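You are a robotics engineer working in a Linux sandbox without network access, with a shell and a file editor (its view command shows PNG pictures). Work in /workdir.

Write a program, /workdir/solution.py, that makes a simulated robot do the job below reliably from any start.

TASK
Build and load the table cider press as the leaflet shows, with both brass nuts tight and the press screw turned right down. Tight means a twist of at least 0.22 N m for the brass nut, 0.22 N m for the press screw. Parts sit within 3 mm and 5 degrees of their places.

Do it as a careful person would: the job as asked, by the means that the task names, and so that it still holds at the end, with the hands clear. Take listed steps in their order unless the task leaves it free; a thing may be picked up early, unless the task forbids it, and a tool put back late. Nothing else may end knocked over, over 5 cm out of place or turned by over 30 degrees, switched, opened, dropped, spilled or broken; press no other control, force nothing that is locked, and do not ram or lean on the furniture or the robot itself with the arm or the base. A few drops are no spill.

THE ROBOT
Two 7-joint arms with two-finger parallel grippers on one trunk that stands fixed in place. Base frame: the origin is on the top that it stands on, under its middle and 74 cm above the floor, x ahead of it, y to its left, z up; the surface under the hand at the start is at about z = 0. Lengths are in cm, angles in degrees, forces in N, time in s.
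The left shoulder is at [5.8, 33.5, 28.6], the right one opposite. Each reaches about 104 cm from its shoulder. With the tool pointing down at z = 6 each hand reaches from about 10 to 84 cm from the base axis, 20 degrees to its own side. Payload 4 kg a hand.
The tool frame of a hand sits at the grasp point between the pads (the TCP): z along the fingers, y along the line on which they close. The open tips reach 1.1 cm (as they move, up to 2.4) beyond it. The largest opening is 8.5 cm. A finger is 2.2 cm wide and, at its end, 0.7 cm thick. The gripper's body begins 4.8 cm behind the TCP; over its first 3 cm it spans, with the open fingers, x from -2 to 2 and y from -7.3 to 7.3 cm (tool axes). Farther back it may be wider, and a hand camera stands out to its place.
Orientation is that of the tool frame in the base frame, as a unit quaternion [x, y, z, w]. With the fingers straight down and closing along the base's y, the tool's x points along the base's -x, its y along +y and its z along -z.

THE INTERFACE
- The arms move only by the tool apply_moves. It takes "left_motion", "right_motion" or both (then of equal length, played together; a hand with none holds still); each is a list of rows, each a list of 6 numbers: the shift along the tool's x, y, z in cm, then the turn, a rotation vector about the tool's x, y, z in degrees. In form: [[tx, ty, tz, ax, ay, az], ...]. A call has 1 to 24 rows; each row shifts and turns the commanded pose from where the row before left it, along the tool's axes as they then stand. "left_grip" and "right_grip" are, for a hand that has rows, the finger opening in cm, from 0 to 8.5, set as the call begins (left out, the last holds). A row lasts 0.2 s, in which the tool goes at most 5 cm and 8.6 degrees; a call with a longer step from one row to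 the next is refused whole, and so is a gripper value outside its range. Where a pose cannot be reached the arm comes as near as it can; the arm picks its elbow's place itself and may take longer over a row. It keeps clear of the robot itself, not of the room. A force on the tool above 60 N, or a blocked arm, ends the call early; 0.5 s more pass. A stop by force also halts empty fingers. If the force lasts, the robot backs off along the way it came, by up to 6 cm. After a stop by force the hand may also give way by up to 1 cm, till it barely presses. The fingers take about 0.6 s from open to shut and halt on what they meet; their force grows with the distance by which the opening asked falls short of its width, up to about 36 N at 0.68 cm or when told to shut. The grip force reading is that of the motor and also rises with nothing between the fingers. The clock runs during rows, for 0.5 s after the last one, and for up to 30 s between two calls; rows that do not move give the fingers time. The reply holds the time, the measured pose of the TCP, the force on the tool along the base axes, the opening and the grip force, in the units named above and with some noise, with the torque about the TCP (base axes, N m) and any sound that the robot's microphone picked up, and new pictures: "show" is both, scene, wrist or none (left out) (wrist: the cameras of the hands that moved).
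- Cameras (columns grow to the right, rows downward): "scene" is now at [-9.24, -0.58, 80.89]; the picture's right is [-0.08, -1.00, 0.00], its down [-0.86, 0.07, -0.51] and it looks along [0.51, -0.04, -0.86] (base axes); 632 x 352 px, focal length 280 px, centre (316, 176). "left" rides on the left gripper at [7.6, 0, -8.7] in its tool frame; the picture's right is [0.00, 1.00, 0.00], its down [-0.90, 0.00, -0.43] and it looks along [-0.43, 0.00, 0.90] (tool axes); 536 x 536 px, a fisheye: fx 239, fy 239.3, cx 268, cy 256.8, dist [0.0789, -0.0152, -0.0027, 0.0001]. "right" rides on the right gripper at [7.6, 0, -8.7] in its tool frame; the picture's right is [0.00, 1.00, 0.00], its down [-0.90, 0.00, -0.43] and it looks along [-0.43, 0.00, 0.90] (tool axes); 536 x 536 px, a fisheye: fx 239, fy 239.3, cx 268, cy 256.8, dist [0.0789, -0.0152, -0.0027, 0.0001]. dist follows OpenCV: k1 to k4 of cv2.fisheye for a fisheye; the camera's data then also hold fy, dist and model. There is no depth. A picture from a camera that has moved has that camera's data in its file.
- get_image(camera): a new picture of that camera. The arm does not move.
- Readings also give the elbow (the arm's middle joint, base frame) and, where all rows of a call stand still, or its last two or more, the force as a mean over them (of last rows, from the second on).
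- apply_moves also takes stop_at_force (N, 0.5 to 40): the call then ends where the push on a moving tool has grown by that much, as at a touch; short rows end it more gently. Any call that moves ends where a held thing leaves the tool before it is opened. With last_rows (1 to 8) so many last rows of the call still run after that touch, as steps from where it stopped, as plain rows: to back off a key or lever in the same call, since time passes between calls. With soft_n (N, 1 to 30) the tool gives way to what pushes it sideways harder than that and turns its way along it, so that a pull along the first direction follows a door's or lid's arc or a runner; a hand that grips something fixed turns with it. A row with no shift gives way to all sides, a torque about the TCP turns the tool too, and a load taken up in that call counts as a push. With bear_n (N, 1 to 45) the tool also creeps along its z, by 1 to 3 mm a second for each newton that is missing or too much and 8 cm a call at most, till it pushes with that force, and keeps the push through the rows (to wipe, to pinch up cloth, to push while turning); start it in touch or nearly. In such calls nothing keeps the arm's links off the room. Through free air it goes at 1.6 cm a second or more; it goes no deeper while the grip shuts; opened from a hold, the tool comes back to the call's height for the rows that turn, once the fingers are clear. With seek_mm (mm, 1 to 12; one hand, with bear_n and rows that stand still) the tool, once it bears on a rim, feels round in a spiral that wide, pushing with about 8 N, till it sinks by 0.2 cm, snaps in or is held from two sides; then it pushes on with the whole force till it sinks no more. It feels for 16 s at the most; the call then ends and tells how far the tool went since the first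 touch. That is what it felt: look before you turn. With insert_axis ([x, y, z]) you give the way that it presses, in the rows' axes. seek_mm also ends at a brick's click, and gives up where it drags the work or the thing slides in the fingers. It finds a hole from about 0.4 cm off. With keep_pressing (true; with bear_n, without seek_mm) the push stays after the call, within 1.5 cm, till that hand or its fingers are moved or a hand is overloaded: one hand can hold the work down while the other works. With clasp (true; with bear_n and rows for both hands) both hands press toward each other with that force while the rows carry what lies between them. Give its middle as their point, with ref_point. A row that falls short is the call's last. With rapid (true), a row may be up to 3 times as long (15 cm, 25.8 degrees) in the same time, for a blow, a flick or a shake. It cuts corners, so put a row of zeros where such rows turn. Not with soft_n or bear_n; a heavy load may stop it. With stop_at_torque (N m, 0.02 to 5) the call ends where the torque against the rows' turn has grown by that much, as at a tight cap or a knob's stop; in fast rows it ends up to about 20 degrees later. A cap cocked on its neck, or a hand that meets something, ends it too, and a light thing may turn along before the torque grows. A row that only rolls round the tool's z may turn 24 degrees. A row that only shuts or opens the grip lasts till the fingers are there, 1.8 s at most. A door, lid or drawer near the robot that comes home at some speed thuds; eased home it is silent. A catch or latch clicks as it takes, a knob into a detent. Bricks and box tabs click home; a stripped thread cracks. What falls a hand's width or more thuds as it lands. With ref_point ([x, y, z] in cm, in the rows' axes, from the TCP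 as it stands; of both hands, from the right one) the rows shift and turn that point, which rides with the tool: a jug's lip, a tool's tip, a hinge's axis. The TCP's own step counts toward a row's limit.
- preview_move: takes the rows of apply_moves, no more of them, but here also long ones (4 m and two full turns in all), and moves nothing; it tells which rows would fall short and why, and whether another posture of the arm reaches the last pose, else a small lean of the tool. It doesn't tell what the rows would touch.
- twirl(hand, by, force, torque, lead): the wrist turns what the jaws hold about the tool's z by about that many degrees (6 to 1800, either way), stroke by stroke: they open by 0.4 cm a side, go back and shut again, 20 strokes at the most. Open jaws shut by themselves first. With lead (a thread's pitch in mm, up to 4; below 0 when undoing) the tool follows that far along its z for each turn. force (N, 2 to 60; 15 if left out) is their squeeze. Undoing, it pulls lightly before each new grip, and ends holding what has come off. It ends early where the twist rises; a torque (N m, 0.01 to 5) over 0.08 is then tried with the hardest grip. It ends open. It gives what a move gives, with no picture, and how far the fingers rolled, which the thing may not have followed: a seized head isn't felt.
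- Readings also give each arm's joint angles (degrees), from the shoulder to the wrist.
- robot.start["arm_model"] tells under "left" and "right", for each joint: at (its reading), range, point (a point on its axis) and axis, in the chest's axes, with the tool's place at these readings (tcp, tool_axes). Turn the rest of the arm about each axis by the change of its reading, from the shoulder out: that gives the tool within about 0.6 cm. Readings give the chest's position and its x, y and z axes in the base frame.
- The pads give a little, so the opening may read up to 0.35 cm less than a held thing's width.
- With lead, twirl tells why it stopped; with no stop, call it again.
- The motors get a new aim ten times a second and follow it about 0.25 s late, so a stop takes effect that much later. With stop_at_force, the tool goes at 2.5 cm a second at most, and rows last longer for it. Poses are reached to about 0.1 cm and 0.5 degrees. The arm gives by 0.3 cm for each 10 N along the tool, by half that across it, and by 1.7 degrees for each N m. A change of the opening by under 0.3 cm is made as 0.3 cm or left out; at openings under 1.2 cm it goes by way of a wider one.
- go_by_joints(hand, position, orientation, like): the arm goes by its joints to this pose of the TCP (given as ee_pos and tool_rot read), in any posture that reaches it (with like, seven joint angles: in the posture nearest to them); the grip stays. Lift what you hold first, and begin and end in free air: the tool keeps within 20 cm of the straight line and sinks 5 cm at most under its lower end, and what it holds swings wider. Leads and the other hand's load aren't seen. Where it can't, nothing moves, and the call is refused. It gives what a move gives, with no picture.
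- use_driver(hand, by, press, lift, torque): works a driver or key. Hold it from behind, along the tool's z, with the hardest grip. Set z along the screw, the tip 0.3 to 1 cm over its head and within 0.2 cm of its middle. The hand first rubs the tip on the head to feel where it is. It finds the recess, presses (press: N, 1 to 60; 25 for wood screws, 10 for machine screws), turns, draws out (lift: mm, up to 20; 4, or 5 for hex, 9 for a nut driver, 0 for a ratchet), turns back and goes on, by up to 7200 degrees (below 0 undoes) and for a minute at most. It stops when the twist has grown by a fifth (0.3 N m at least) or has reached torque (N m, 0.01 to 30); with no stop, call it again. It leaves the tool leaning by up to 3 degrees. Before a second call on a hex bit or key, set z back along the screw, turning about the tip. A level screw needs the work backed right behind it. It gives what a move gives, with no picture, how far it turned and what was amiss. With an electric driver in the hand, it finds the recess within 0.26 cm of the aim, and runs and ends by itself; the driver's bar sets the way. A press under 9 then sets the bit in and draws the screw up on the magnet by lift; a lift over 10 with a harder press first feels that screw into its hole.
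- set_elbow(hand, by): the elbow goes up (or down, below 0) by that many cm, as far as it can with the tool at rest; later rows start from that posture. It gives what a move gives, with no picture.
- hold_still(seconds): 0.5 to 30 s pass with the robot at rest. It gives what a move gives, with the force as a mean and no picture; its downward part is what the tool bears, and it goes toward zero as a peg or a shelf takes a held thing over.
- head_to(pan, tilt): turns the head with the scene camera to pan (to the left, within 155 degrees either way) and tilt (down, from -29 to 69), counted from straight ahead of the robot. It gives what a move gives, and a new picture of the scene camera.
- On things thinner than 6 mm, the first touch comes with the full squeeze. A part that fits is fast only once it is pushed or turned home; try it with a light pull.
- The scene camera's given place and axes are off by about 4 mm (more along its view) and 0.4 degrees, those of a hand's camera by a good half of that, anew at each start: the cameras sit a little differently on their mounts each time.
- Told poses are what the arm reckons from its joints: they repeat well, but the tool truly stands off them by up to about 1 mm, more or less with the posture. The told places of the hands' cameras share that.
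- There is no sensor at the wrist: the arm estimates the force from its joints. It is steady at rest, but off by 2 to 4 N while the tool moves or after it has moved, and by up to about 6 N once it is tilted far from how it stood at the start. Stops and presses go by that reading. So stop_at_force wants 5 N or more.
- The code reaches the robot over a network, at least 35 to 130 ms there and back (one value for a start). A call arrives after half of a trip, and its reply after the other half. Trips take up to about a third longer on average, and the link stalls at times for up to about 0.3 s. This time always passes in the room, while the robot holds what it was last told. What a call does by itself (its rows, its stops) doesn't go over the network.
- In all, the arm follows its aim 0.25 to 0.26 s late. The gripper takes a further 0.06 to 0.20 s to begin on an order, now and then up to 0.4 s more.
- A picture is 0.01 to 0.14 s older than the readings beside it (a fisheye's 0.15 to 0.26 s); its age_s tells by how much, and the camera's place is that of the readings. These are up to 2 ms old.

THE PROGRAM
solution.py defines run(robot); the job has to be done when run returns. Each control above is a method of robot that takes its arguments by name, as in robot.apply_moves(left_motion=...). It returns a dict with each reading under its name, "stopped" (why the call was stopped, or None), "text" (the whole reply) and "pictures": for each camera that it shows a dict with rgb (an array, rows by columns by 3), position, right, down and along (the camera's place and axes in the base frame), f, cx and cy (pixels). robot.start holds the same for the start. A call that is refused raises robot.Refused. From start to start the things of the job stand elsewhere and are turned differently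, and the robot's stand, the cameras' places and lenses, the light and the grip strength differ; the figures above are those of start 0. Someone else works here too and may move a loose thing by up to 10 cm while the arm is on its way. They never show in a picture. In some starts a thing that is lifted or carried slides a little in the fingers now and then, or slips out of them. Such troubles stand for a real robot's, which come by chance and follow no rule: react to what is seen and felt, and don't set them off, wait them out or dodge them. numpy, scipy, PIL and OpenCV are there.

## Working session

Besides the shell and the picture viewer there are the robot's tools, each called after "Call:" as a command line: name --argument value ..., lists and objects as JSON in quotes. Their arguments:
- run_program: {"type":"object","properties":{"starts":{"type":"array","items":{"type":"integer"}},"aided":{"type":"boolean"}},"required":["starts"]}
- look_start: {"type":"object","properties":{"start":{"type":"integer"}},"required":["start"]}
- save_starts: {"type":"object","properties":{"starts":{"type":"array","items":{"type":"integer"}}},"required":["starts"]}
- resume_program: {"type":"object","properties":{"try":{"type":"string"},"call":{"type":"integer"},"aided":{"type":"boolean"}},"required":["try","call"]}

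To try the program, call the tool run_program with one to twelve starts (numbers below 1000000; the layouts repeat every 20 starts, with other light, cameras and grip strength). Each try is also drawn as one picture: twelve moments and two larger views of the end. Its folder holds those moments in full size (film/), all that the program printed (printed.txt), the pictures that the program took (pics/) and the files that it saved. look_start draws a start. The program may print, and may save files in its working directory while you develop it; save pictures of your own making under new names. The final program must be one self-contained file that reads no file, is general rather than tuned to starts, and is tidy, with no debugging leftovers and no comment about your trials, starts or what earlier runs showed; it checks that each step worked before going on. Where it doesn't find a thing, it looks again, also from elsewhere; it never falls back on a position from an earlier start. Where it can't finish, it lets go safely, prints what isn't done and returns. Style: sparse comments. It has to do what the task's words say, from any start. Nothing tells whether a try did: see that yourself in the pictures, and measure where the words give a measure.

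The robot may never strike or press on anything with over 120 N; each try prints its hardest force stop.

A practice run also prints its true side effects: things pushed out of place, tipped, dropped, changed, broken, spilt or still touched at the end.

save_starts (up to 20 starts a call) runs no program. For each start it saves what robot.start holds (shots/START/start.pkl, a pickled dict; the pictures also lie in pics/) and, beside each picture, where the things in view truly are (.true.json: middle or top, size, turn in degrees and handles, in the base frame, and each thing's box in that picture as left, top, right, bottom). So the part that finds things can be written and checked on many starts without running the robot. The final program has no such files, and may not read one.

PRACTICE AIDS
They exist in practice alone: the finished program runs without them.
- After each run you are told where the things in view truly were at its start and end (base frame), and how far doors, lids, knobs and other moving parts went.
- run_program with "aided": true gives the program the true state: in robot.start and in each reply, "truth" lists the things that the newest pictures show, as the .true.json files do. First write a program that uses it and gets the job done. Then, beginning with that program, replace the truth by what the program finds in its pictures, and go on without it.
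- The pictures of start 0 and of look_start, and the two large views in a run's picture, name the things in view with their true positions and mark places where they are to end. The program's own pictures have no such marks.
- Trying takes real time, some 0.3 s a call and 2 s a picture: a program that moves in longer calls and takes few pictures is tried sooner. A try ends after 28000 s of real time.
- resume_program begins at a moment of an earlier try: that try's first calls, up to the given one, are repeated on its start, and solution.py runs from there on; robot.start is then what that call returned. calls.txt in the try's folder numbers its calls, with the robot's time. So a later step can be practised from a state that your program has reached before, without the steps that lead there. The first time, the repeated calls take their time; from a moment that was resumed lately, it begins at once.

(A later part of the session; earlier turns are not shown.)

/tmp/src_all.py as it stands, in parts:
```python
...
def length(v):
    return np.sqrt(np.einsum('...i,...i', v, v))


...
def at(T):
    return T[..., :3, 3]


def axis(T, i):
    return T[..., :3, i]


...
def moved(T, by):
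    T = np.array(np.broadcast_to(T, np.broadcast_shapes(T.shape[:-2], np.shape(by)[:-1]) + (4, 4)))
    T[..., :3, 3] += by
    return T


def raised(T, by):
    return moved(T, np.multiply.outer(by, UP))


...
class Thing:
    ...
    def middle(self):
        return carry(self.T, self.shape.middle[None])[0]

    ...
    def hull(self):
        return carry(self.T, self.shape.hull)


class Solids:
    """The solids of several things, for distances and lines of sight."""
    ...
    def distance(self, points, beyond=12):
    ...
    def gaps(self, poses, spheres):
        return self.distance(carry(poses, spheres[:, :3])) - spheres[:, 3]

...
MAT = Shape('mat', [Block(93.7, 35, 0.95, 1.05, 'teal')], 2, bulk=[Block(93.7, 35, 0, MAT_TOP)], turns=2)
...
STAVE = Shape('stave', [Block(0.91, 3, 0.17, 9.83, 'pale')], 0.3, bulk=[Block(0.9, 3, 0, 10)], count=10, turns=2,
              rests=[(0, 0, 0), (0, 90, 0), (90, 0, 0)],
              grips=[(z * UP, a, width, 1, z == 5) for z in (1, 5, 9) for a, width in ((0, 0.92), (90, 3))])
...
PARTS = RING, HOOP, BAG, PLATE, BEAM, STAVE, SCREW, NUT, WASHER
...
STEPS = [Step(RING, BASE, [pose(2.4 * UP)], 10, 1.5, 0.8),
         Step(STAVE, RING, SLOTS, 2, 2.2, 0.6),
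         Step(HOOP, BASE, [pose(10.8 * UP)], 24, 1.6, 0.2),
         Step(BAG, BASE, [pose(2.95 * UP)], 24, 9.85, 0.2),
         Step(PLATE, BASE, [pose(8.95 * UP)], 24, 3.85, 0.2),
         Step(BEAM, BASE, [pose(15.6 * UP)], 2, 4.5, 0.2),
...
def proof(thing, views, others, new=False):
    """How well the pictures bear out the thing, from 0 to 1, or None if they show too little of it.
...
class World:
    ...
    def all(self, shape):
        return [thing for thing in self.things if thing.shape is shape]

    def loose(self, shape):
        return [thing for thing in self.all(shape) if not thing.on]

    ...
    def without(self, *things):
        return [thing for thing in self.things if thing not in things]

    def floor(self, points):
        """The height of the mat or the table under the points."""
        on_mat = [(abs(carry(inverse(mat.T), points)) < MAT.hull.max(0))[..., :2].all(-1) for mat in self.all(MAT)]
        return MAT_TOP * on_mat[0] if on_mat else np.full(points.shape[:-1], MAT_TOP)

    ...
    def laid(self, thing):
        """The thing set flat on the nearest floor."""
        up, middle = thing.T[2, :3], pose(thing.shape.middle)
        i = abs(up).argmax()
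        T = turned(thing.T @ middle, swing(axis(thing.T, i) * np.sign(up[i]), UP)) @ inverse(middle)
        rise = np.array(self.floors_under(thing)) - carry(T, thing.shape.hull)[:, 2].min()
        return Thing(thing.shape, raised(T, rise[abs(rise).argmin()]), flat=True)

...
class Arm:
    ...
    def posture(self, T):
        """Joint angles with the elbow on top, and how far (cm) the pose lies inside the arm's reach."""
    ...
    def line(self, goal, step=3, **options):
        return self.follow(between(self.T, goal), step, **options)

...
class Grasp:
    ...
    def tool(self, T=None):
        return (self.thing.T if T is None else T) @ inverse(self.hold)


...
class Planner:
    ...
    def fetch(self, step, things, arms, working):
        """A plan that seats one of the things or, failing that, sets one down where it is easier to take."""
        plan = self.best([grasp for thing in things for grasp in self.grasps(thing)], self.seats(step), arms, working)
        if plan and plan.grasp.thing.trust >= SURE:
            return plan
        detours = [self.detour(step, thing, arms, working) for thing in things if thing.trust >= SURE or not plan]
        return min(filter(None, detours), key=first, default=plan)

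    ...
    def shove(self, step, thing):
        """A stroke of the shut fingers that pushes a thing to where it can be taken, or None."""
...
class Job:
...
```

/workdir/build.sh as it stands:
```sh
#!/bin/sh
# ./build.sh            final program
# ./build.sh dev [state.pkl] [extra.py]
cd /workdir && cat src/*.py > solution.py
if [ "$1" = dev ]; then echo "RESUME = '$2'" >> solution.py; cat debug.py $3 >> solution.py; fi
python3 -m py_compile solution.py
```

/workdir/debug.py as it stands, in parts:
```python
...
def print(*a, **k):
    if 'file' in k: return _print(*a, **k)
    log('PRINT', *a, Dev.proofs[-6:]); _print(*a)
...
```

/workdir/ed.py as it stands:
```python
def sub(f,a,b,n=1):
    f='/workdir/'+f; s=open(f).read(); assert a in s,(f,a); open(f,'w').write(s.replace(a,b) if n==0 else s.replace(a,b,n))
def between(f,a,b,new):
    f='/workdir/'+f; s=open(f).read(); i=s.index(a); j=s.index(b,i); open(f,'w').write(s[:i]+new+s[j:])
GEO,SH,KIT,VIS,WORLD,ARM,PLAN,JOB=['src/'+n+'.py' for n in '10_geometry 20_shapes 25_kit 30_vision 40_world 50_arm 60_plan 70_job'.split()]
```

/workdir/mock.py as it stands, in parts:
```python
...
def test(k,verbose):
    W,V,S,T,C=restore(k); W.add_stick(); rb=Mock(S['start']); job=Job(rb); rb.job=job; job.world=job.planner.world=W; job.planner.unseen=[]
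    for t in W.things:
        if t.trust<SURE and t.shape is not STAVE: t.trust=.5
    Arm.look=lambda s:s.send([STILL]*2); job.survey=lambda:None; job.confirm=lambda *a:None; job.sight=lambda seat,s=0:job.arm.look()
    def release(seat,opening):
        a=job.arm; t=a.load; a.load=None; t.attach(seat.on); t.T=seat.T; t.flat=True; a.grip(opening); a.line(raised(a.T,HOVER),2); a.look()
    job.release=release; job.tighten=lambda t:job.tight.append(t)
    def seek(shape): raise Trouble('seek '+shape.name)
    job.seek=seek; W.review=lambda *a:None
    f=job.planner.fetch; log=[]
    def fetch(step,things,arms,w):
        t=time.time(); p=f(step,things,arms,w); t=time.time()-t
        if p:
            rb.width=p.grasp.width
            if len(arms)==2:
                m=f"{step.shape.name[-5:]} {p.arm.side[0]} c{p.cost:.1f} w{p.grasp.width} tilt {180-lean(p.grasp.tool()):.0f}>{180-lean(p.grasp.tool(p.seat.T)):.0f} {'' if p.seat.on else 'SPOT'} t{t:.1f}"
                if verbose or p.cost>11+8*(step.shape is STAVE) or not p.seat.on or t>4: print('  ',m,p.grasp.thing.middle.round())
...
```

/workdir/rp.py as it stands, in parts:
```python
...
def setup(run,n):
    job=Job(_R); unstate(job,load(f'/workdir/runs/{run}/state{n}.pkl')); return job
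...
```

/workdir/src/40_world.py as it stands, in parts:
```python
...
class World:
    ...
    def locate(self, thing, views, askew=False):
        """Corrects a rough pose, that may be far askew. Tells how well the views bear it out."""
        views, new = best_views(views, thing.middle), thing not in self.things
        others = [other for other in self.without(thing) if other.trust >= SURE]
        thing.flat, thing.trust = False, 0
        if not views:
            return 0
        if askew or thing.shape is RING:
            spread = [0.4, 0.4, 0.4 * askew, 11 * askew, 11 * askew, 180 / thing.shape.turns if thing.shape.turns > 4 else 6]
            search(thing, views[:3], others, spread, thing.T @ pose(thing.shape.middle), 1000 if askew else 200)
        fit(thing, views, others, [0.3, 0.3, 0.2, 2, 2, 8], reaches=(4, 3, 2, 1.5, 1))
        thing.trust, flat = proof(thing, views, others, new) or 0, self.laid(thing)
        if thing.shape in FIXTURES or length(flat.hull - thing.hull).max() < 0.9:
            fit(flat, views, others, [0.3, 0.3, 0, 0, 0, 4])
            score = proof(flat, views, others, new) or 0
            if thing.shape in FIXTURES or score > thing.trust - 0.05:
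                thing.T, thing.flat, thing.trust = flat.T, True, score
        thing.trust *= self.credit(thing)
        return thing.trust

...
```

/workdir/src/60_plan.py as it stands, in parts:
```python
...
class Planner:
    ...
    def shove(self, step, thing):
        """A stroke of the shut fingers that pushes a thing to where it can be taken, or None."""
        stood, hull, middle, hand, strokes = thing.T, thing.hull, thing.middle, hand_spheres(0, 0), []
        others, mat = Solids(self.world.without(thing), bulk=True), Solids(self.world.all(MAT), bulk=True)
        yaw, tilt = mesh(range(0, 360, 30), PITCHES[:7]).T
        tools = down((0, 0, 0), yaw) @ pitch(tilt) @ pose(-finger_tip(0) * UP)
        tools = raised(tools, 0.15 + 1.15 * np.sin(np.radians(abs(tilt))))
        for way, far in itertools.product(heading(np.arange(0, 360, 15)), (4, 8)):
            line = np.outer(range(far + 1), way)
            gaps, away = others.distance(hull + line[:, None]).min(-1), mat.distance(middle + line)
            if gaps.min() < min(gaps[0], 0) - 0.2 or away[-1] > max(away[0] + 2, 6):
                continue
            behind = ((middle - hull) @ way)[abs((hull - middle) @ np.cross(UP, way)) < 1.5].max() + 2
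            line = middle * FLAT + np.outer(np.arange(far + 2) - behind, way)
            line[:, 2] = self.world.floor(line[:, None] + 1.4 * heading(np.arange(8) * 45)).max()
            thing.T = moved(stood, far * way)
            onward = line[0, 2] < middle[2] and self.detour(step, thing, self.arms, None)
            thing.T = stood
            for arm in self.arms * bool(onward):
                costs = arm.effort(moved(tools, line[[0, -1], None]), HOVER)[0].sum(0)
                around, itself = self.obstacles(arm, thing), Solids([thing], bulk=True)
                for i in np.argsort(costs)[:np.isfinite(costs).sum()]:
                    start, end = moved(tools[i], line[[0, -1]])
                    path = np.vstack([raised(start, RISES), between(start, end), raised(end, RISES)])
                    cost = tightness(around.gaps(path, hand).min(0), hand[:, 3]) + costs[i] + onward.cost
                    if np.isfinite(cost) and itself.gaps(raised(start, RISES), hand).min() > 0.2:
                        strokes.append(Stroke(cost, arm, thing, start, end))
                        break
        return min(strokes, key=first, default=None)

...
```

```bash
cd /workdir; cat > e5.py <<'EOF'
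from ed import *
sub(PLAN,"""        others, mat = Solids(self.world.without(thing), bulk=True), Solids(self.world.all(MAT), bulk=True)
        yaw, tilt""","""        others = Solids(self.world.without(thing), bulk=True)
        table = np.vstack([hull, self.world.all(MAT)[0].hull, *[arm.shoulder for arm in self.arms]])
        table = cv2.convexHull(np.float32(table[:, :2]))
        yaw, tilt""")
sub(PLAN,"""            gaps, away = others.distance(hull + line[:, None]).min(-1), mat.distance(middle + line)
            if gaps.min() < min(gaps[0], 0) - 0.2 or away[-1] > max(away[0] + 2, 6):
""","""            gaps = others.distance(hull + line[:, None]).min(-1)
            if gaps.min() < min(gaps[0], 0) - 0.2 or cv2.pointPolygonTest(table, (middle + line[-1])[:2].tolist(), False) < 0:
""")
sub(WORLD,"""        thing.trust, flat = proof(thing, views, others, new) or 0, self.laid(thing)
""","""        thing.trust, flat = proof(thing, views, others, new) or 0, self.laid(thing)
        thing.T = raised(thing.T, max(0, self.floor(thing.hull).min() - thing.hull[:, 2].min()))
""")
EOF
python3 e5.py; ./build.sh; cat > y7.py <<'EOF'
from rp import *
job=setup('018_start29',61); W=job.world; pl=job.planner
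_S2=Stroke
def Stroke(*a): print('    ',round(a[0],1),a[1].side,at(a[3]),at(a[4]),axis(a[3],2)); return _S2(*a)
import dev; dev.Stroke=Stroke
for k in range(2):
  for c in (10.3,2,1),(14,37.7,.5):
    st=min(W.loose(STAVE),key=lambda t:length(t.middle-c))
    st.T=raised(st.T, max(0, W.floor(st.hull).min() - st.hull[:, 2].min()))
    t0=time.time(); p=pl.fetch(STEPS[1],[st],job.arms,job.arm); print(st.middle,p and (p.cost,p.arm.side,at(p.grasp.tool()),axis(p.grasp.tool(),2),bool(p.seat.on)),time.time()-t0)
    s=pl.shove(STEPS[1],st)
    if s: print(s.cost,s.arm.side,s.start,at(s.end),time.time()-t0); print(s.arm.posture(s.start),s.arm.posture(s.end))
  W.things=[t for t in W.things if t.shape is not STAVE or t.middle[2]<3]
EOF
OMP_NUM_THREADS=1 python3 y7.py
```

```text
[10.33  1.86  1.11] None 0.1701946258544922
[13.96 37.55  0.57] None 0.41278076171875
     12.9 left [14.04 33.9   2.82] [15.33 38.73  2.82] [-0.51 -0.29 -0.81]
     12.6 left [15.21 32.88  2.82] [15.21 37.88  2.82] [-0.51 -0.29 -0.81]
12.62355578090401 left [[ 0.7   0.5  -0.51 15.21]
 [ 0.4  -0.87 -0.29 32.88]
 [-0.59  0.   -0.81  2.82]
 [ 0.    0.    0.    1.  ]] [15.21 37.88  2.82] 1.3328917026519775
(array([ 19.76,  43.29,   0.  , 140.96, -11.44,  31.82,   1.43]), np.float64(1.0336881630486907)) (array([ 29.22,  43.12,   0.  , 137.17,  -0.78,  35.71,   0.01]), np.float64(3.112720159327413))
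[10.33  1.86  1.11] None 0.15953969955444336
     13.3 right [7.72 8.11 2.86] [10.22  3.78  2.86] [-0.41 -0.   -0.91]
     13.5 left [7.72 8.11 2.86] [10.22  3.78  2.86] [-0.41 -0.   -0.91]
     49.9 right [7.72 8.11 2.86] [12.22  0.31  2.86] [-0.41 -0.   -0.91]
     50.1 left [7.72 8.11 2.86] [12.22  0.31  2.86] [-0.41 -0.   -0.91]
     12.4 right [6.8  6.76 2.86] [10.33  3.22  2.86] [-0.35 -0.2  -0.91]
     47.9 right [6.8  6.76 2.86] [13.16  0.4   2.86] [-0.35 -0.2  -0.91]
     52.9 right [6.32 5.33 2.86] [10.65  2.83  2.86] [-0.2  -0.35 -0.91]
     49.1 right [6.32 5.33 2.86] [14.11  0.83  2.86] [-0.2  -0.35 -0.91]
12.424873655530169 right [[ 0.79  0.5  -0.35  6.8 ]
 [ 0.46 -0.87 -0.2   6.76]
 [-0.41  0.   -0.91  2.86]
 [ 0.    0.    0.    1.  ]] [10.33  3.22  2.86] 23.64215636253357
(array([ 75.74,  46.43,   0.  , 100.8 ,  21.67,  52.09,  29.43]), np.float64(4.438725138387765)) (array([ 70.28,  44.72,   0.  , 105.65,  20.03,  50.16,  24.6 ]), np.float64(7.277678460288026))
[13.96 37.55  0.57] (np.float64(6.962965934506575), 'right', array([17.18, 33.76,  2.63]), array([-0.46,  0.54, -0.71]), False) 0.2825961112976074
     12.4 left [14.04 33.9   2.82] [15.33 38.73  2.82] [-0.51 -0.29 -0.81]
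     12.2 left [15.4  32.16  2.82] [15.4  37.16  2.82] [-0.59 -0.   -0.81]
12.178421817322075 left [[ 0.81  0.   -0.59 15.4 ]
 [-0.   -1.   -0.   32.16]
 [-0.59  0.   -0.81  2.82]
 [ 0.    0.    0.    1.  ]] [15.4  37.16  2.82] 1.0598642826080322
(array([ -1.77,  43.17,   0.  , 138.99,  -1.87,  33.85,   0.12]), np.float64(2.1163244667839294)) (array([  8.55,  43.15,   0.  , 138.45,   8.89,  34.42,  -0.42]), np.float64(2.4128379950845726))
```

```bash
cd /workdir; python3 - <<'EOF'
from ed import *
sub('mock.py',"    job.seek=seek;","""    fr=job.free
    def free(step):
        s=min(filter(None,[job.planner.shove(step,t) for t in W.loose(step.shape)]),key=first,default=None); print('   free',s and (s.arm.side,at(s.start),at(s.end)))
        rb.width=0; fr(step); job.unsure=[]
        if s: s.thing.T=moved(s.thing.T,(at(s.end)-at(s.start))*.8)
    job.free=free
    for t in W.things:
        if t.shape in PARTS: t.T=raised(t.T, max(0, W.floor(t.hull).min() - t.hull[:, 2].min()))
    job.seek=seek;""")
EOF
export OMP_NUM_THREADS=1; (for k in 27 29 25 20 21 22 23 24; do python3 mock.py $k q; done > /tmp/mock1.log 2>&1 &) ; for k in 26 28 30 31 32 33 34 35; do python3 mock.py $k q; done > /tmp/mock2.log 2>&1; sleep 45; cat /tmp/mock1.log /tmp/mock2.log
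```

```text
27
   stave r c22.6 w3 tilt 24>24 SPOT t8.4 [ 18. -12.   0.]
   slow route 3.9
   sim 728 cpu 38 calls 411
29
   route gap 0.59 1.16 1.87 [17. 34.  7.] [ 44. -17.  25.]
   free ('right', array([6.5 , 7.18, 2.86]), array([12.86,  0.81,  2.86]))
Trying again: no way to take the stave where it was
   stave l c8.8 w3 tilt 45>49 SPOT t0.2 [15. -3.  1.]
   screw r c15.4 w1 tilt 1>2 SPOT t0.6 [42. 22.  3.]
   sim 793 cpu 46 calls 442
25
   REACH right [ 50.4  -33.1   27.31] 10.083995434530053 175.8435607295433 from [ 49.94 -33.53  27.81] 163.0 13
   stave l c8.7 w0.92 tilt 36>54 SPOT t0.3 [ 8. -1.  2.]
   slow route 7.9
   sim 720 cpu 24 calls 411
20
   sim 693 cpu 17 calls 392
21
   sim 691 cpu 14 calls 390
22
   sim 699 cpu 16 calls 393
23
   stave r c12.6 w3 tilt 12>12 SPOT t0.5 [12. 22.  6.]
   sim 714 cpu 15 calls 408
26
   sim 691 cpu 15 calls 391
28
   sim 673 cpu 15 calls 386
30
   sim 710 cpu 17 calls 395
31
   sim 688 cpu 16 calls 390
32
   sim 693 cpu 18 calls 392
33
   screw r c17.4 w1 tilt 12>18 SPOT t1.1 [34. 12.  4.]
   sim 711 cpu 17 calls 408
34
   stave r c12.2 w3 tilt 24>24 SPOT t0.3 [ 5. 15.  6.]
   sim 713 cpu 17 calls 409
35
   sim 668 cpu 14 calls 385
```

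```bash
cd /workdir; cat > y8.py <<'EOF'
import mock,sys,traceback
from dev import *
import builtins
def pr(*a,**k):
    builtins.print(*a,**k)
    if 'REACH' in str(a[0]):
        traceback.print_stack(limit=9); 
        for h in H[-4:]: builtins.print(h)
        sys.exit()
mock.print=pr
H=[]
old=Job.travel
def tr(self,goal,op=None):
    a=self.arm; H.append((a.side,at(a.T),axis(a.T,2),round(float(a.roll)),a.posture(a.T)[0],'->',at(goal),axis(goal,2),a.posture(goal)[0])); return old(self,goal,op)
Job.travel=tr
mock.test(25,False)
EOF
OMP_NUM_THREADS=1 python3 y8.py 2>&1 | cut -c1-330
```

```text
  File "/tmp/src_all.py", line 1598, in approach
    views.append(self.look_from(above))
  File "/tmp/src_all.py", line 1480, in look_from
    self.travel(goal, opening)
  File "/workdir/y8.py", line 14, in tr
    a=self.arm; H.append((a.side,at(a.T),axis(a.T,2),round(float(a.roll)),a.posture(a.T)[0],'->',at(goal),axis(goal,2),a.posture(goal)[0])); return old(self,goal,op)
  File "/tmp/src_all.py", line 1471, in travel
    if arm.follow(path, 3.3 if arm.load else 4.5, opening):
  File "/tmp/src_all.py", line 1089, in follow
    stopped = self.send(rows[done:done + 24], grip, **options)
  File "/tmp/src_all.py", line 1066, in send
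    return self.call('apply_moves', **options)
  File "/tmp/src_all.py", line 1057, in call
    self.reading = getattr(self.robot, control)(**options)
  File "/workdir/mock.py", line 15, in apply_moves
    if room<-1 or abs(roll)>175: print('   REACH',side,at(T),room,roll,'from',at(a.T),a.roll,len(rows))
  File "/workdir/y8.py", line 7, in pr
    traceback.print_stack(limit=9);
25
   REACH right [ 50.4  -33.1   27.31] 10.083995434530053 175.8435607295433 from [ 49.94 -33.53  27.81] 163.0 13
('left', array([49.13, 23.25, 27.77]), array([ 0.,  0., -1.]), 143, array([-12.77,  19.71,   0.  ,  87.84,   0.03,  72.34, 167.23]), '->', array([29.99, 53.01, 37.58]), array([ 0., -0., -1.]), array([39.81, -0.18,  0.  , 94.07, -0.  , 86.11, -0.  ]))
('right', array([ 49.94, -33.53,  27.81]), array([ 0.,  0., -1.]), 163, array([ -0.7 ,  19.33,   0.  ,  88.33,   0.  ,  72.23, 179.29]), '->', array([ 60.12, -24.  ,  16.74]), array([-0.,  0., -1.]), array([  9.43,  39.04,   0.  ,  76.55,   0.  ,  64.41, 100.29]))
```

```bash
cd /workdir; cp -r src old/src020; ./build.sh dev ""
```

```text
(no output)
```

Call:
run_program --starts '[89,86,87,79,71,72,73,74,75,80,84,78]' --aided true

```text
start 89: the program ran to its end; ended at 1759 s after 585 calls; force stops 0; side effects: none; picture: runs/020_start89/film.png
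truly, at the start (base frame, cm): slotted foot ring middle [54.4, -34.1, 2.3], turned 47.0 degrees; press stave middle [35.9, -17.8, 6.2], turned 30.0 degrees; press stave middle [25.7, -3.5, 6.2], turned -16.0 degrees; press stave middle [18.1, 27.3, 6.2], turned 58.0 degrees; press stave middle [12.9, 18.7, 6.2], turned -108.0 degrees; press stave middle [34.6, 28.7, 6.2], turned 6.0 degrees; press stave middle [10.3, 2.0, 1.1], turned 45.0 degrees; press stave middle [13.9, 37.8, 0.5], turned -173.0 degrees; press stave middle [25.2, 22.9, 6.2], turned 80.0 degrees; press stave middle [20.7, 12.4, 6.2], turned 95.0 degrees; press stave middle [5.2, 16.4, 6.2], turned -138.0 degrees; top hoop middle [84.6, -32.1, 2.2], turned -112.0 degrees; apple pulp bag middle [71.8, -10.8, 5.2], turned 108.0 degrees; pressing plate middle [67.1, -44.5, 3.2], turned 134.0 degrees; cross beam middle [54.8, 3.9, 2.2], turned 135.0 degrees; washer middle [25.1, 33.6, 2.2], turned 135.0 degrees
truly, at the end (base frame, cm): slotted foot ring middle [42.8, -8.2, 4.7], turned 99.0 degrees; press stave middle [48.7, -5.1, 8.6], turned 27.0 degrees; press stave middle [47.4, -12.8, 8.6], turned -45.0 degrees; press stave middle [36.9, -11.1, 8.6], turned 27.0 degrees; press stave middle [49.3, -9.3, 8.6], turned 171.0 degrees; press stave middle [36.2, -7.1, 8.6], turned -9.0 degrees; press stave middle [39.8, -14.1, 8.6], turned -117.0 degrees; press stave middle [43.8, -14.7, 8.6], turned -81.0 degrees; press stave middle [38.1, -3.5, 8.6], turned -45.0 degrees; press stave middle [41.8, -1.6, 8.6], turned -81.0 degrees; top hoop middle [42.7, -8.1, 13.0], turned -66.0 degrees; apple pulp bag middle [42.8, -8.1, 8.1], turned 123.0 degrees; pressing plate middle [42.6, -8.2, 12.1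], turned 179.0 degrees; cross beam middle [42.8, -8.2, 17.8], turned 135.0 degrees; washer middle [35.0, -0.3, 19.0], turned 113.0 degrees; washer middle [50.5, -15.9, 19.0], turned 83.0 degrees
Trying again: no way to take the stave where it was
Trying again: no way to take the stave where it was

start 86: the program ran to its end; ended at 1819 s after 620 calls; force stops 0; side effects: none; picture: runs/020_start86/film.png
truly, at the start (base frame, cm): slotted foot ring middle [57.3, -27.6, 2.3], turned 135.0 degrees; press stave middle [27.2, 7.2, 6.2], turned 163.0 degrees; press stave middle [19.7, 1.5, 6.2], turned -70.0 degrees; press stave middle [14.3, 19.0, 6.2], turned 90.0 degrees; press stave middle [12.6, 23.2, 6.2], turned 31.0 degrees; press stave middle [7.0, 14.6, 6.2], turned 33.0 degrees; press stave middle [43.8, 20.3, 6.2], turned 110.0 degrees; press stave middle [25.5, -1.2, 6.2], turned 98.0 degrees; press stave middle [19.0, 14.6, 6.2], turned 6.0 degrees; press stave middle [17.0, 26.9, 6.2], turned 4.0 degrees; press stave middle [32.2, 29.1, 6.2], turned -99.0 degrees; top hoop middle [79.2, -26.1, 2.2], turned 135.0 degrees; apple pulp bag middle [68.5, -13.3, 5.2], turned 135.0 degrees; pressing plate middle [66.4, -46.4, 3.2], turned -105.0 degrees; cross beam middle [54.8, 3.9, 2.2], turned 135.0 degrees; washer middle [25.1, 33.6, 2.2], turned 135.0 degrees
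truly, at the end (base frame, cm): slotted foot ring middle [42.8, -8.1, 4.7], turned 171.0 degrees; press stave middle [47.5, -12.8, 8.6], turned 135.0 degrees; press stave middle [39.8, -14.0, 8.6], turned -117.0 degrees; press stave middle [49.4, -9.1, 8.6], turned -9.0 degrees; press stave middle [36.3, -7.0, 8.6], turned -10.0 degrees; press stave middle [41.8, -1.6, 8.6], turned 99.0 degrees; press stave middle [38.2, -3.4, 8.6], turned -45.0 degrees; press stave middle [45.9, -2.2, 8.6], turned 63.0 degrees; press stave middle [48.7, -5.1, 8.6], turned 27.0 degrees; press stave middle [43.8, -14.6, 8.6], turned -81.0 degrees; press stave middle [36.9, -11.0, 8.6], turned -153.0 degrees; top hoop middle [42.8, -8.1, 13.0], turned 162.0 degrees; apple pulp bag middle [42.8, -8.0, 8.1], turned 149.0 degrees; pressing plate middle [42.8, -8.1, 12.1], turned -61.0 degrees; cross beam middle [42.7, -8.1, 17.8], turned 135.0 degrees; washer middle [50.5, -15.9, 19.0], turned 99.0 degrees
Trying again: a brass nut is not to be found
Trying again: no room for the fingers at the brass nut
Trying again: the press screw is not in its place

start 87: the program ran to its end; ended at 1753 s after 605 calls; force stops 0; side effects: none; picture: runs/020_start87/film.png
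truly, at the start (base frame, cm): slotted foot ring middle [57.3, -27.6, 2.3], turned 135.0 degrees; press stave middle [18.2, 32.0, 6.2], turned -15.0 degrees; press stave middle [28.1, 2.6, 6.2], turned 47.0 degrees; press stave middle [9.1, 14.1, 6.2], turned 54.0 degrees; press stave middle [15.5, 17.6, 6.2], turned -149.0 degrees; press stave middle [22.3, 23.3, 6.2], turned -15.0 degrees; press stave middle [18.2, -11.6, 0.5], turned -29.0 degrees; press stave middle [31.2, 19.3, 6.2], turned 39.0 degrees; press stave middle [20.6, 12.9, 6.2], turned 37.0 degrees; press stave middle [18.3, 25.3, 6.2], turned -140.0 degrees; press stave middle [27.7, 26.7, 6.2], turned 110.0 degrees; top hoop middle [86.1, -27.2, 2.0], turned -31.0 degrees; apple pulp bag middle [68.5, -13.3, 5.2], turned 135.0 degrees; pressing plate middle [73.3, -45.7, 3.0], turned -73.0 degrees; cross beam middle [54.8, 3.9, 2.2], turned 135.0 degrees; washer middle [25.1, 33.6, 2.2], turned 135.0 degrees
truly, at the end (base frame, cm): slotted foot ring middle [42.7, -8.3, 4.7], turned 170.0 degrees; press stave middle [43.6, -14.8, 8.6], turned 99.0 degrees; press stave middle [49.1, -9.4, 8.6], turned -10.0 degrees; press stave middle [41.8, -1.7, 8.6], turned 98.0 degrees; press stave middle [36.1, -7.2, 8.6], turned 170.0 degrees; press stave middle [47.3, -13.0, 8.6], turned -46.0 degrees; press stave middle [39.6, -14.2, 8.6], turned -118.0 degrees; press stave middle [36.8, -11.2, 8.6], turned 26.0 degrees; press stave middle [48.6, -5.3, 8.6], turned 26.0 degrees; press stave middle [45.7, -2.4, 8.6], turned -118.0 degrees; press stave middle [38.1, -3.6, 8.6], turned -46.0 degrees; top hoop middle [42.5, -8.2, 13.0], turned -29.0 degrees; apple pulp bag middle [42.7, -8.1, 8.1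], turned 150.0 degrees; pressing plate middle [42.6, -8.2, 12.1], turned -40.0 degrees; cross beam middle [42.6, -8.1, 17.8], turned 135.0 degrees; washer middle [50.5, -16.0, 19.0], turned 95.0 degrees
Trying again: the stave slipped out
Trying again: the pressing plate slipped out
Trying again: the jaws miss the pressing plate
Trying again: the fingers do not get down to the brass nut

start 79: the program ran to its end; ended at 1733 s after 594 calls; force stops 0; side effects: none; picture: runs/020_start79/film.png
truly, at the start (base frame, cm): slotted foot ring middle [64.4, -20.5, 2.3], turned 135.0 degrees; press stave middle [13.5, 7.3, 0.5], turned 50.0 degrees; press stave middle [27.2, -5.4, 0.5], turned 3.0 degrees; press stave middle [22.8, 24.3, 6.2], turned 74.0 degrees; press stave middle [17.4, 19.1, 6.2], turned 24.0 degrees; press stave middle [31.6, 27.4, 6.2], turned -124.0 degrees; press stave middle [29.5, 17.3, 6.2], turned -165.0 degrees; press stave middle [29.1, 8.4, 6.2], turned -148.0 degrees; press stave middle [27.1, 31.1, 6.2], turned 172.0 degrees; press stave middle [19.3, 29.2, 6.2], turned -74.0 degrees; press stave middle [34.2, 35.2, 6.2], turned 136.0 degrees; top hoop middle [91.8, -24.6, 2.2], turned -11.0 degrees; apple pulp bag middle [75.5, -6.2, 5.2], turned 135.0 degrees; pressing plate middle [72.7, -35.8, 3.2], turned -35.0 degrees; cross beam middle [55.4, 20.5, 2.2], turned 121.0 degrees; washer middle [32.2, 40.7, 2.2], turned 135.0 degrees
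truly, at the end (base frame, cm): slotted foot ring middle [49.7, -1.0, 4.7], turned 171.0 degrees; press stave middle [50.7, -7.5, 8.6], turned -81.0 degrees; press stave middle [52.7, 4.9, 8.6], turned 63.0 degrees; press stave middle [54.4, -5.7, 8.6], turned 135.0 degrees; press stave middle [43.2, 0.0, 8.6], turned -9.0 degrees; press stave middle [43.9, -4.1, 8.6], turned -153.0 degrees; press stave middle [55.6, 2.0, 8.6], turned -153.0 degrees; press stave middle [45.1, 3.6, 8.6], turned 135.0 degrees; press stave middle [56.3, -2.1, 8.6], turned 171.0 degrees; press stave middle [46.7, -6.9, 8.6], turned -117.0 degrees; press stave middle [48.7, 5.5, 8.6], turned 99.0 degrees; top hoop middle [49.8, -0.9, 13.0], turned 18.0 degrees; apple pulp bag middle [49.8, -1.0, 8.1], turned 150.0 degrees; pressing plate middle [49.9, -1.0, 12.1], turned 8.0 degrees; cross beam middle [49.8, -1.1, 17.8], turned 135.0 degrees; washer middle [42.0, 6.7, 19.0], turned 75.0 degrees
Trying again: a press screw has moved
Trying again: the stave slipped out

start 71: the program ran to its end; ended at 1513 s after 494 calls; force stops 0; side effects: none; picture: runs/020_start71/film.png
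truly, at the start (base frame, cm): slotted foot ring middle [57.3, -27.6, 2.3], turned 135.0 degrees; press stave middle [30.5, 35.0, 6.2], turned -106.0 degrees; press stave middle [44.3, 21.6, 6.2], turned -38.0 degrees; press stave middle [29.1, 22.2, 6.2], turned -61.0 degrees; press stave middle [18.2, 12.9, 6.2], turned -76.0 degrees; press stave middle [30.0, 29.3, 6.2], turned -147.0 degrees; press stave middle [33.2, 31.4, 6.2], turned -66.0 degrees; press stave middle [18.7, -1.3, 6.2], turned 24.0 degrees; press stave middle [13.1, 20.1, 6.2], turned 4.0 degrees; press stave middle [13.4, 13.5, 6.2], turned -135.0 degrees; press stave middle [5.9, 17.3, 6.2], turned 26.0 degrees; top hoop middle [79.2, -26.1, 2.2], turned 135.0 degrees; apple pulp bag middle [68.5, -13.3, 5.2], turned 135.0 degrees; pressing plate middle [73.5, -44.6, 3.1], turned -31.0 degrees; cross beam middle [56.2, 8.9, 2.2], turned -38.0 degrees; washer middle [25.1, 33.6, 2.2], turned 135.0 degrees
truly, at the end (base frame, cm): slotted foot ring middle [42.7, -8.1, 4.7], turned 172.0 degrees; press stave middle [48.6, -5.0, 8.6], turned -152.0 degrees; press stave middle [41.6, -1.6, 8.6], turned -80.0 degrees; press stave middle [47.5, -12.7, 8.6], turned -44.0 degrees; press stave middle [45.6, -2.2, 8.6], turned -116.0 degrees; press stave middle [36.9, -11.3, 8.6], turned -152.0 degrees; press stave middle [39.8, -14.1, 8.6], turned -116.0 degrees; press stave middle [38.0, -3.6, 8.6], turned -44.0 degrees; press stave middle [43.9, -14.6, 8.6], turned -80.0 degrees; press stave middle [49.3, -9.1, 8.6], turned 172.0 degrees; press stave middle [36.2, -7.2, 8.6], turned -8.0 degrees; top hoop middle [42.8, -8.2, 13.0], turned 151.0 degrees; apple pulp bag middle [42.7, -8.3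, 8.1], turned 151.0 degrees; pressing plate middle [42.7, -8.1, 12.1], turned 29.0 degrees; cross beam middle [42.8, -8.1, 17.8], turned -45.0 degrees; washer middle [50.6, -16.0, 19.0], turned 85.0 degrees

start 72: the program ran to its end; ended at 1551 s after 506 calls; force stops 0; side effects: none; picture: runs/020_start72/film.png
truly, at the start (base frame, cm): slotted foot ring middle [59.5, -23.7, 2.3], turned -135.0 degrees; press stave middle [29.6, 13.7, 6.2], turned -120.0 degrees; press stave middle [12.8, 5.9, 6.2], turned -164.0 degrees; press stave middle [23.3, 16.3, 6.2], turned -135.0 degrees; press stave middle [18.5, 13.7, 6.2], turned -119.0 degrees; press stave middle [23.8, 22.0, 6.2], turned -6.0 degrees; press stave middle [26.9, 5.6, 6.2], turned 102.0 degrees; press stave middle [6.1, 12.5, 6.2], turned 46.0 degrees; press stave middle [11.2, 24.0, 6.2], turned -168.0 degrees; press stave middle [15.3, 7.8, 6.2], turned -147.0 degrees; press stave middle [31.3, 30.1, 6.2], turned -91.0 degrees; top hoop middle [85.9, -30.1, 2.2], turned -151.0 degrees; apple pulp bag middle [72.1, -13.6, 5.2], turned 121.0 degrees; pressing plate middle [72.0, -44.1, 3.2], turned 20.0 degrees; cross beam middle [54.8, 3.9, 2.2], turned 135.0 degrees; washer middle [25.1, 33.6, 2.2], turned 135.0 degrees
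truly, at the end (base frame, cm): slotted foot ring middle [42.8, -8.1, 4.7], turned -81.0 degrees; press stave middle [48.7, -5.0, 8.6], turned -153.0 degrees; press stave middle [36.3, -7.1, 8.6], turned 171.0 degrees; press stave middle [38.2, -3.4, 8.6], turned 135.0 degrees; press stave middle [36.9, -11.1, 8.6], turned -153.0 degrees; press stave middle [47.5, -12.7, 8.6], turned -45.0 degrees; press stave middle [39.8, -13.9, 8.6], turned 63.0 degrees; press stave middle [41.7, -1.6, 8.6], turned 99.0 degrees; press stave middle [43.9, -14.7, 8.6], turned 99.0 degrees; press stave middle [45.8, -2.2, 8.6], turned -117.0 degrees; top hoop middle [42.8, -8.2, 13.0], turned -120.0 degrees; apple pulp bag middle [42.7, -8.1, 8.1], turned 137.0 degrees; pressing plate middle [42.7, -8.3, 12.1], turned 65.0 degrees; cross beam middle [42.8, -8.2, 17.8], turned 135.0 degrees; washer middle [50.6, -15.9, 19.0], turned 81.0 degrees; washer middle [35.0, -0.4, 19.0], turned 112.0 degrees

start 73: the program ran to its end; ended at 1638 s after 546 calls; force stops 0; side effects: none; picture: runs/020_start73/film.png
truly, at the start (base frame, cm): slotted foot ring middle [57.3, -27.6, 2.3], turned 135.0 degrees; press stave middle [49.9, 16.2, 6.2], turned 54.0 degrees; press stave middle [13.4, 7.3, 6.2], turned 162.0 degrees; press stave middle [23.3, 16.3, 6.2], turned -135.0 degrees; press stave middle [15.5, 18.7, 6.2], turned -177.0 degrees; press stave middle [26.5, 27.8, 6.2], turned -44.0 degrees; press stave middle [28.3, 4.5, 6.2], turned 165.0 degrees; press stave middle [37.9, 27.7, 6.2], turned 1.0 degrees; press stave middle [22.6, 24.3, 6.2], turned 143.0 degrees; press stave middle [18.7, 14.9, 6.2], turned 136.0 degrees; press stave middle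 [10.0, 21.4, 6.2], turned 16.0 degrees; top hoop middle [79.2, -26.2, 2.2], turned 135.0 degrees; apple pulp bag middle [68.4, -13.3, 5.2], turned 135.0 degrees; pressing plate middle [69.2, -44.3, 3.2], turned -144.0 degrees; cross beam middle [54.8, 3.9, 2.2], turned 135.0 degrees; washer middle [25.1, 33.6, 2.2], turned 135.0 degrees
truly, at the end (base frame, cm): slotted foot ring middle [42.8, -8.3, 4.7], turned 171.0 degrees; press stave middle [48.7, -5.3, 8.6], turned 27.0 degrees; press stave middle [45.8, -2.4, 8.6], turned 63.0 degrees; press stave middle [38.2, -3.6, 8.6], turned 135.0 degrees; press stave middle [49.4, -9.3, 8.6], turned 171.0 degrees; press stave middle [39.8, -14.1, 8.6], turned -117.0 degrees; press stave middle [47.4, -12.9, 8.6], turned 135.0 degrees; press stave middle [36.3, -7.2, 8.6], turned -9.0 degrees; press stave middle [43.8, -14.8, 8.6], turned 98.0 degrees; press stave middle [41.8, -1.7, 8.6], turned 99.0 degrees; press stave middle [36.9, -11.2, 8.6], turned 27.0 degrees; top hoop middle [42.8, -8.1, 13.0], turned 149.0 degrees; apple pulp bag middle [42.6, -8.3, 8.1], turned 165.0 degrees; pressing plate middle [42.7, -8.2, 12.1], turned -98.0 degrees; cross beam middle [42.8, -8.2, 17.8], turned 135.0 degrees; washer middle [50.6, -16.0, 19.0], turned 83.0 degrees
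Trying again: the press screw is not where it was

start 74: the program ran to its end; ended at 1792 s after 619 calls; force stops 0; side effects: none; picture: runs/020_start74/film.png
truly, at the start (base frame, cm): slotted foot ring middle [57.3, -27.6, 2.3], turned 135.0 degrees; press stave middle [4.6, 14.6, 6.2], turned 4.0 degrees; press stave middle [39.2, 11.5, 6.2], turned -128.0 degrees; press stave middle [22.3, 22.3, 6.2], turned 111.0 degrees; press stave middle [19.9, 15.3, 6.2], turned 37.0 degrees; press stave middle [13.7, 9.9, 6.2], turned 32.0 degrees; press stave middle [33.7, 14.5, 6.2], turned -25.0 degrees; press stave middle [15.1, 2.8, 6.2], turned 121.0 degrees; press stave middle [18.5, 25.1, 6.2], turned 39.0 degrees; press stave middle [26.6, 19.7, 6.2], turned -146.0 degrees; press stave middle [12.9, 18.8, 6.2], turned 23.0 degrees; top hoop middle [83.7, -28.8, 2.2], turned 129.0 degrees; apple pulp bag middle [68.4, -13.3, 5.2], turned 135.0 degrees; pressing plate middle [67.9, -43.7, 3.2], turned 119.0 degrees; cross beam middle [54.8, 3.9, 2.2], turned 135.0 degrees; washer middle [25.1, 33.6, 2.2], turned 135.0 degrees
truly, at the end (base frame, cm): slotted foot ring middle [42.7, -8.2, 4.7], turned 171.0 degrees; press stave middle [43.7, -14.7, 8.6], turned -81.0 degrees; press stave middle [39.7, -14.0, 8.6], turned 63.0 degrees; press stave middle [38.0, -3.5, 8.6], turned -45.0 degrees; press stave middle [36.8, -11.2, 8.6], turned 27.0 degrees; press stave middle [47.4, -12.8, 8.6], turned -45.0 degrees; press stave middle [41.7, -1.6, 8.6], turned 99.0 degrees; press stave middle [45.8, -2.3, 8.6], turned 63.0 degrees; press stave middle [36.2, -7.1, 8.6], turned -9.0 degrees; top hoop middle [42.7, -8.1, 13.0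], turned 161.0 degrees; apple pulp bag middle [42.8, -8.1, 8.1], turned 165.0 degrees; pressing plate middle [42.8, -8.2, 12.1], turned 165.0 degrees; cross beam middle [42.8, -8.2, 17.8], turned 135.0 degrees; washer middle [50.5, -15.9, 19.0], turned 74.0 degrees; washer middle [34.9, -0.4, 19.0], turned 105.0 degrees; brass nut middle [35.0, -0.4, 20.1], turned 48.0 degrees
Trying again: the stave slipped out
Trying again: the stave is not where it was
Trying again: the stave is not where it was
Trying again: the jaws miss the stave
Trying again: the stave has shifted in the fingers

start 75: the program ran to its end; ended at 1498 s after 503 calls; force stops 0; side effects: none; picture: runs/020_start75/film.png
truly, at the start (base frame, cm): slotted foot ring middle [57.3, -27.6, 2.3], turned 135.0 degrees; press stave middle [22.4, 12.1, 6.2], turned 70.0 degrees; press stave middle [28.3, 19.5, 6.2], turned 97.0 degrees; press stave middle [10.7, 11.9, 6.2], turned -136.0 degrees; press stave middle [7.1, 14.3, 6.2], turned 49.0 degrees; press stave middle [23.3, 21.5, 6.2], turned 134.0 degrees; press stave middle [22.6, -2.7, 6.2], turned -7.0 degrees; press stave middle [24.1, 7.2, 6.2], turned -166.0 degrees; press stave middle [26.6, 26.7, 6.2], turned 42.0 degrees; press stave middle [13.3, 7.9, 6.2], turned 62.0 degrees; press stave middle [9.8, 17.1, 6.2], turned -135.0 degrees; top hoop middle [79.2, -26.1, 2.2], turned 135.0 degrees; apple pulp bag middle [68.5, -13.3, 5.2], turned 135.0 degrees; pressing plate middle [67.0, -41.8, 3.2], turned -143.0 degrees; cross beam middle [54.8, 3.9, 2.2], turned 135.0 degrees; washer middle [25.1, 33.6, 2.2], turned 135.0 degrees
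truly, at the end (base frame, cm): slotted foot ring middle [42.9, -8.3, 4.7], turned 172.0 degrees; press stave middle [48.7, -5.2, 8.6], turned 28.0 degrees; press stave middle [39.9, -14.2, 8.6], turned 64.0 degrees; press stave middle [36.3, -7.3, 8.6], turned 172.0 degrees; press stave middle [45.8, -2.4, 8.6], turned 64.0 degrees; press stave middle [41.7, -1.8, 8.6], turned 100.0 degrees; press stave middle [47.6, -12.9, 8.6], turned -44.0 degrees; press stave middle [49.4, -9.2, 8.6], turned 172.0 degrees; press stave middle [38.1, -3.7, 8.6], turned -44.0 degrees; press stave middle [37.0, -11.3, 8.6], turned 28.0 degrees; press stave middle [44.0, -14.8, 8.6], turned 100.0 degrees; top hoop middle [42.9, -8.2, 13.0], turned 151.0 degrees; apple pulp bag middle [42.7, -8.3, 8.1], turned 165.0 degrees; pressing plate middle [42.8, -8.2, 12.1], turned -98.0 degrees; cross beam middle [42.8, -8.2, 17.8], turned 135.0 degrees; washer middle [50.5, -16.1, 19.0], turned 83.0 degrees

start 80: the program ran to its end; ended at 1586 s after 534 calls; force stops 0; side effects: none; picture: runs/020_start80/film.png
truly, at the start (base frame, cm): slotted foot ring middle [57.3, -27.6, 2.3], turned 135.0 degrees; press stave middle [20.4, 33.6, 6.2], turned -55.0 degrees; press stave middle [8.8, 23.4, 6.2], turned 12.0 degrees; press stave middle [23.3, 16.3, 6.2], turned -135.0 degrees; press stave middle [13.1, 19.7, 6.2], turned 0.0 degrees; press stave middle [18.7, 15.3, 6.2], turned -129.0 degrees; press stave middle [42.3, 23.6, 6.2], turned -75.0 degrees; press stave middle [28.7, 35.9, 6.2], turned 158.0 degrees; press stave middle [23.9, 22.1, 6.2], turned -118.0 degrees; press stave middle [20.7, 12.4, 6.2], turned 124.0 degrees; press stave middle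 [12.4, 9.8, 6.2], turned -86.0 degrees; top hoop middle [82.3, -27.8, 2.2], turned -129.0 degrees; apple pulp bag middle [68.5, -13.3, 5.2], turned 135.0 degrees; pressing plate middle [68.0, -43.7, 3.2], turned 86.0 degrees; cross beam middle [54.8, 3.9, 2.2], turned 135.0 degrees; washer middle [25.1, 33.6, 2.2], turned 135.0 degrees
truly, at the end (base frame, cm): slotted foot ring middle [42.8, -8.0, 4.7], turned 171.0 degrees; press stave middle [39.8, -13.9, 8.6], turned -117.0 degrees; press stave middle [36.3, -7.0, 8.6], turned -9.0 degrees; press stave middle [48.7, -5.0, 8.6], turned -153.0 degrees; press stave middle [49.4, -9.0, 8.6], turned 171.0 degrees; press stave middle [38.2, -3.4, 8.6], turned 135.0 degrees; press stave middle [41.9, -1.5, 8.6], turned -81.0 degrees; press stave middle [43.8, -14.6, 8.6], turned 99.0 degrees; press stave middle [36.9, -11.0, 8.6], turned -153.0 degrees; press stave middle [47.5, -12.7, 8.6], turned 135.0 degrees; press stave middle [45.9, -2.1, 8.6], turned -117.0 degrees; top hoop middle [42.9, -8.1, 13.0], turned -99.0 degrees; apple pulp bag middle [42.9, -8.1, 8.1], turned 164.0 degrees; pressing plate middle [42.9, -8.2, 12.1], turned 130.0 degrees; cross beam middle [42.9, -8.1, 17.8], turned 135.0 degrees; washer middle [50.6, -15.9, 19.0], turned 75.0 degrees
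Trying again: the jaws miss the pulp bag
Trying again: the brass nut slipped out

start 84: the program ran to its end; ended at 1766 s after 590 calls; force stops 0; side effects: none; picture: runs/020_start84/film.png
truly, at the start (base frame, cm): slotted foot ring middle [57.3, -27.6, 2.3], turned 135.0 degrees; press stave middle [37.2, 24.2, 6.2], turned -136.0 degrees; press stave middle [7.8, 11.2, 6.2], turned 174.0 degrees; press stave middle [14.4, 7.3, 6.2], turned -150.0 degrees; press stave middle [25.9, 21.2, 6.2], turned 3.0 degrees; press stave middle [16.8, 15.0, 6.2], turned -36.0 degrees; press stave middle [15.2, -6.3, 0.5], turned -47.0 degrees; press stave middle [31.1, 34.2, 6.2], turned -133.0 degrees; press stave middle [17.0, 9.9, 6.2], turned -135.0 degrees; press stave middle [12.9, 22.1, 6.2], turned 24.0 degrees; press stave middle [9.8, 17.1, 6.2], turned -135.0 degrees; top hoop middle [82.3, -28.3, 2.2], turned 134.0 degrees; apple pulp bag middle [69.2, -12.1, 5.2], turned -40.0 degrees; pressing plate middle [71.3, -47.6, 3.0], turned 13.0 degrees; cross beam middle [54.8, 3.9, 2.2], turned 135.0 degrees; washer middle [25.1, 33.6, 2.2], turned 135.0 degrees
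truly, at the end (base frame, cm): slotted foot ring middle [42.9, -8.2, 4.7], turned 172.0 degrees; press stave middle [37.1, -11.2, 8.6], turned -152.0 degrees; press stave middle [48.7, -5.1, 8.6], turned -152.0 degrees; press stave middle [40.0, -14.1, 8.6], turned -116.0 degrees; press stave middle [38.1, -3.6, 8.6], turned -44.0 degrees; press stave middle [41.8, -1.7, 8.6], turned -80.0 degrees; press stave middle [45.8, -2.2, 8.6], turned 64.0 degrees; press stave middle [36.3, -7.2, 8.6], turned 172.0 degrees; press stave middle [47.6, -12.7, 8.6], turned -44.0 degrees; press stave middle [44.0, -14.7, 8.6], turned 100.0 degrees; press stave middle [49.4, -9.1, 8.6], turned 172.0 degrees; top hoop middle [42.7, -8.2, 13.0], turned 165.0 degrees; apple pulp bag middle [42.8, -8.2, 8.1], turned -27.0 degrees; pressing plate middle [42.9, -8.2, 12.1], turned 72.0 degrees; cross beam middle [42.8, -8.1, 17.8], turned 135.0 degrees; washer middle [50.7, -15.9, 19.0], turned 81.0 degrees
Trying again: the jaws miss the foot ring
Trying again: the stave slipped out
Trying again: no room for the fingers at the brass nut

start 78: the program ran to its end; ended at 1749 s after 600 calls; force stops 0; side effects: none; picture: runs/020_start78/film.png
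truly, at the start (base frame, cm): slotted foot ring middle [60.8, -24.0, 2.3], turned 135.0 degrees; press stave middle [14.2, 26.1, 1.7], turned -33.0 degrees; press stave middle [36.8, 34.8, 6.2], turned 13.0 degrees; press stave middle [33.6, 25.8, 6.2], turned 141.0 degrees; press stave middle [29.1, 24.2, 6.2], turned 26.0 degrees; press stave middle [18.8, 21.1, 6.2], turned -144.0 degrees; press stave middle [34.4, 21.4, 6.2], turned -38.0 degrees; press stave middle [50.3, 21.8, 6.2], turned -65.0 degrees; press stave middle [20.5, 13.4, 6.2], turned -135.0 degrees; press stave middle [20.9, 17.3, 6.2], turned 89.0 degrees; press stave middle [12.7, 16.1, 6.2], turned 27.0 degrees; top hoop middle [86.3, -26.9, 2.2], turned 14.0 degrees; apple pulp bag middle [75.2, -10.3, 5.2], turned -42.0 degrees; pressing plate middle [73.1, -42.6, 3.2], turned -132.0 degrees; cross beam middle [58.3, 7.4, 2.2], turned 135.0 degrees; washer middle [28.6, 37.1, 2.2], turned 135.0 degrees
truly, at the end (base frame, cm): slotted foot ring middle [46.3, -4.5, 4.7], turned 170.0 degrees; press stave middle [43.3, -10.4, 8.6], turned -118.0 degrees; press stave middle [49.4, 1.3, 8.6], turned 63.0 degrees; press stave middle [45.3, 2.0, 8.6], turned 99.0 degrees; press stave middle [52.8, -5.6, 8.6], turned -9.0 degrees; press stave middle [52.2, -1.5, 8.6], turned -154.0 degrees; press stave middle [51.0, -9.2, 8.6], turned -45.0 degrees; press stave middle [47.2, -11.0, 8.6], turned -81.0 degrees; press stave middle [40.4, -7.5, 8.6], turned -153.0 degrees; press stave middle [41.7, 0.2, 8.6], turned -45.0 degrees; press stave middle [39.8, -3.4, 8.6], turned -10.0 degrees; top hoop middle [46.4, -4.6, 13.0], turned 43.0 degrees; apple pulp bag middle [46.4, -4.6, 8.1], turned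 -26.0 degrees; pressing plate middle [46.3, -4.6, 12.1], turned -87.0 degrees; cross beam middle [46.3, -4.6, 17.8], turned 135.0 degrees; washer middle [54.1, -12.3, 19.0], turned 83.0 degrees
Trying again: a press screw has moved
Trying again: the fingers do not get down to the stave
Trying again: the press screw is not in its place
```

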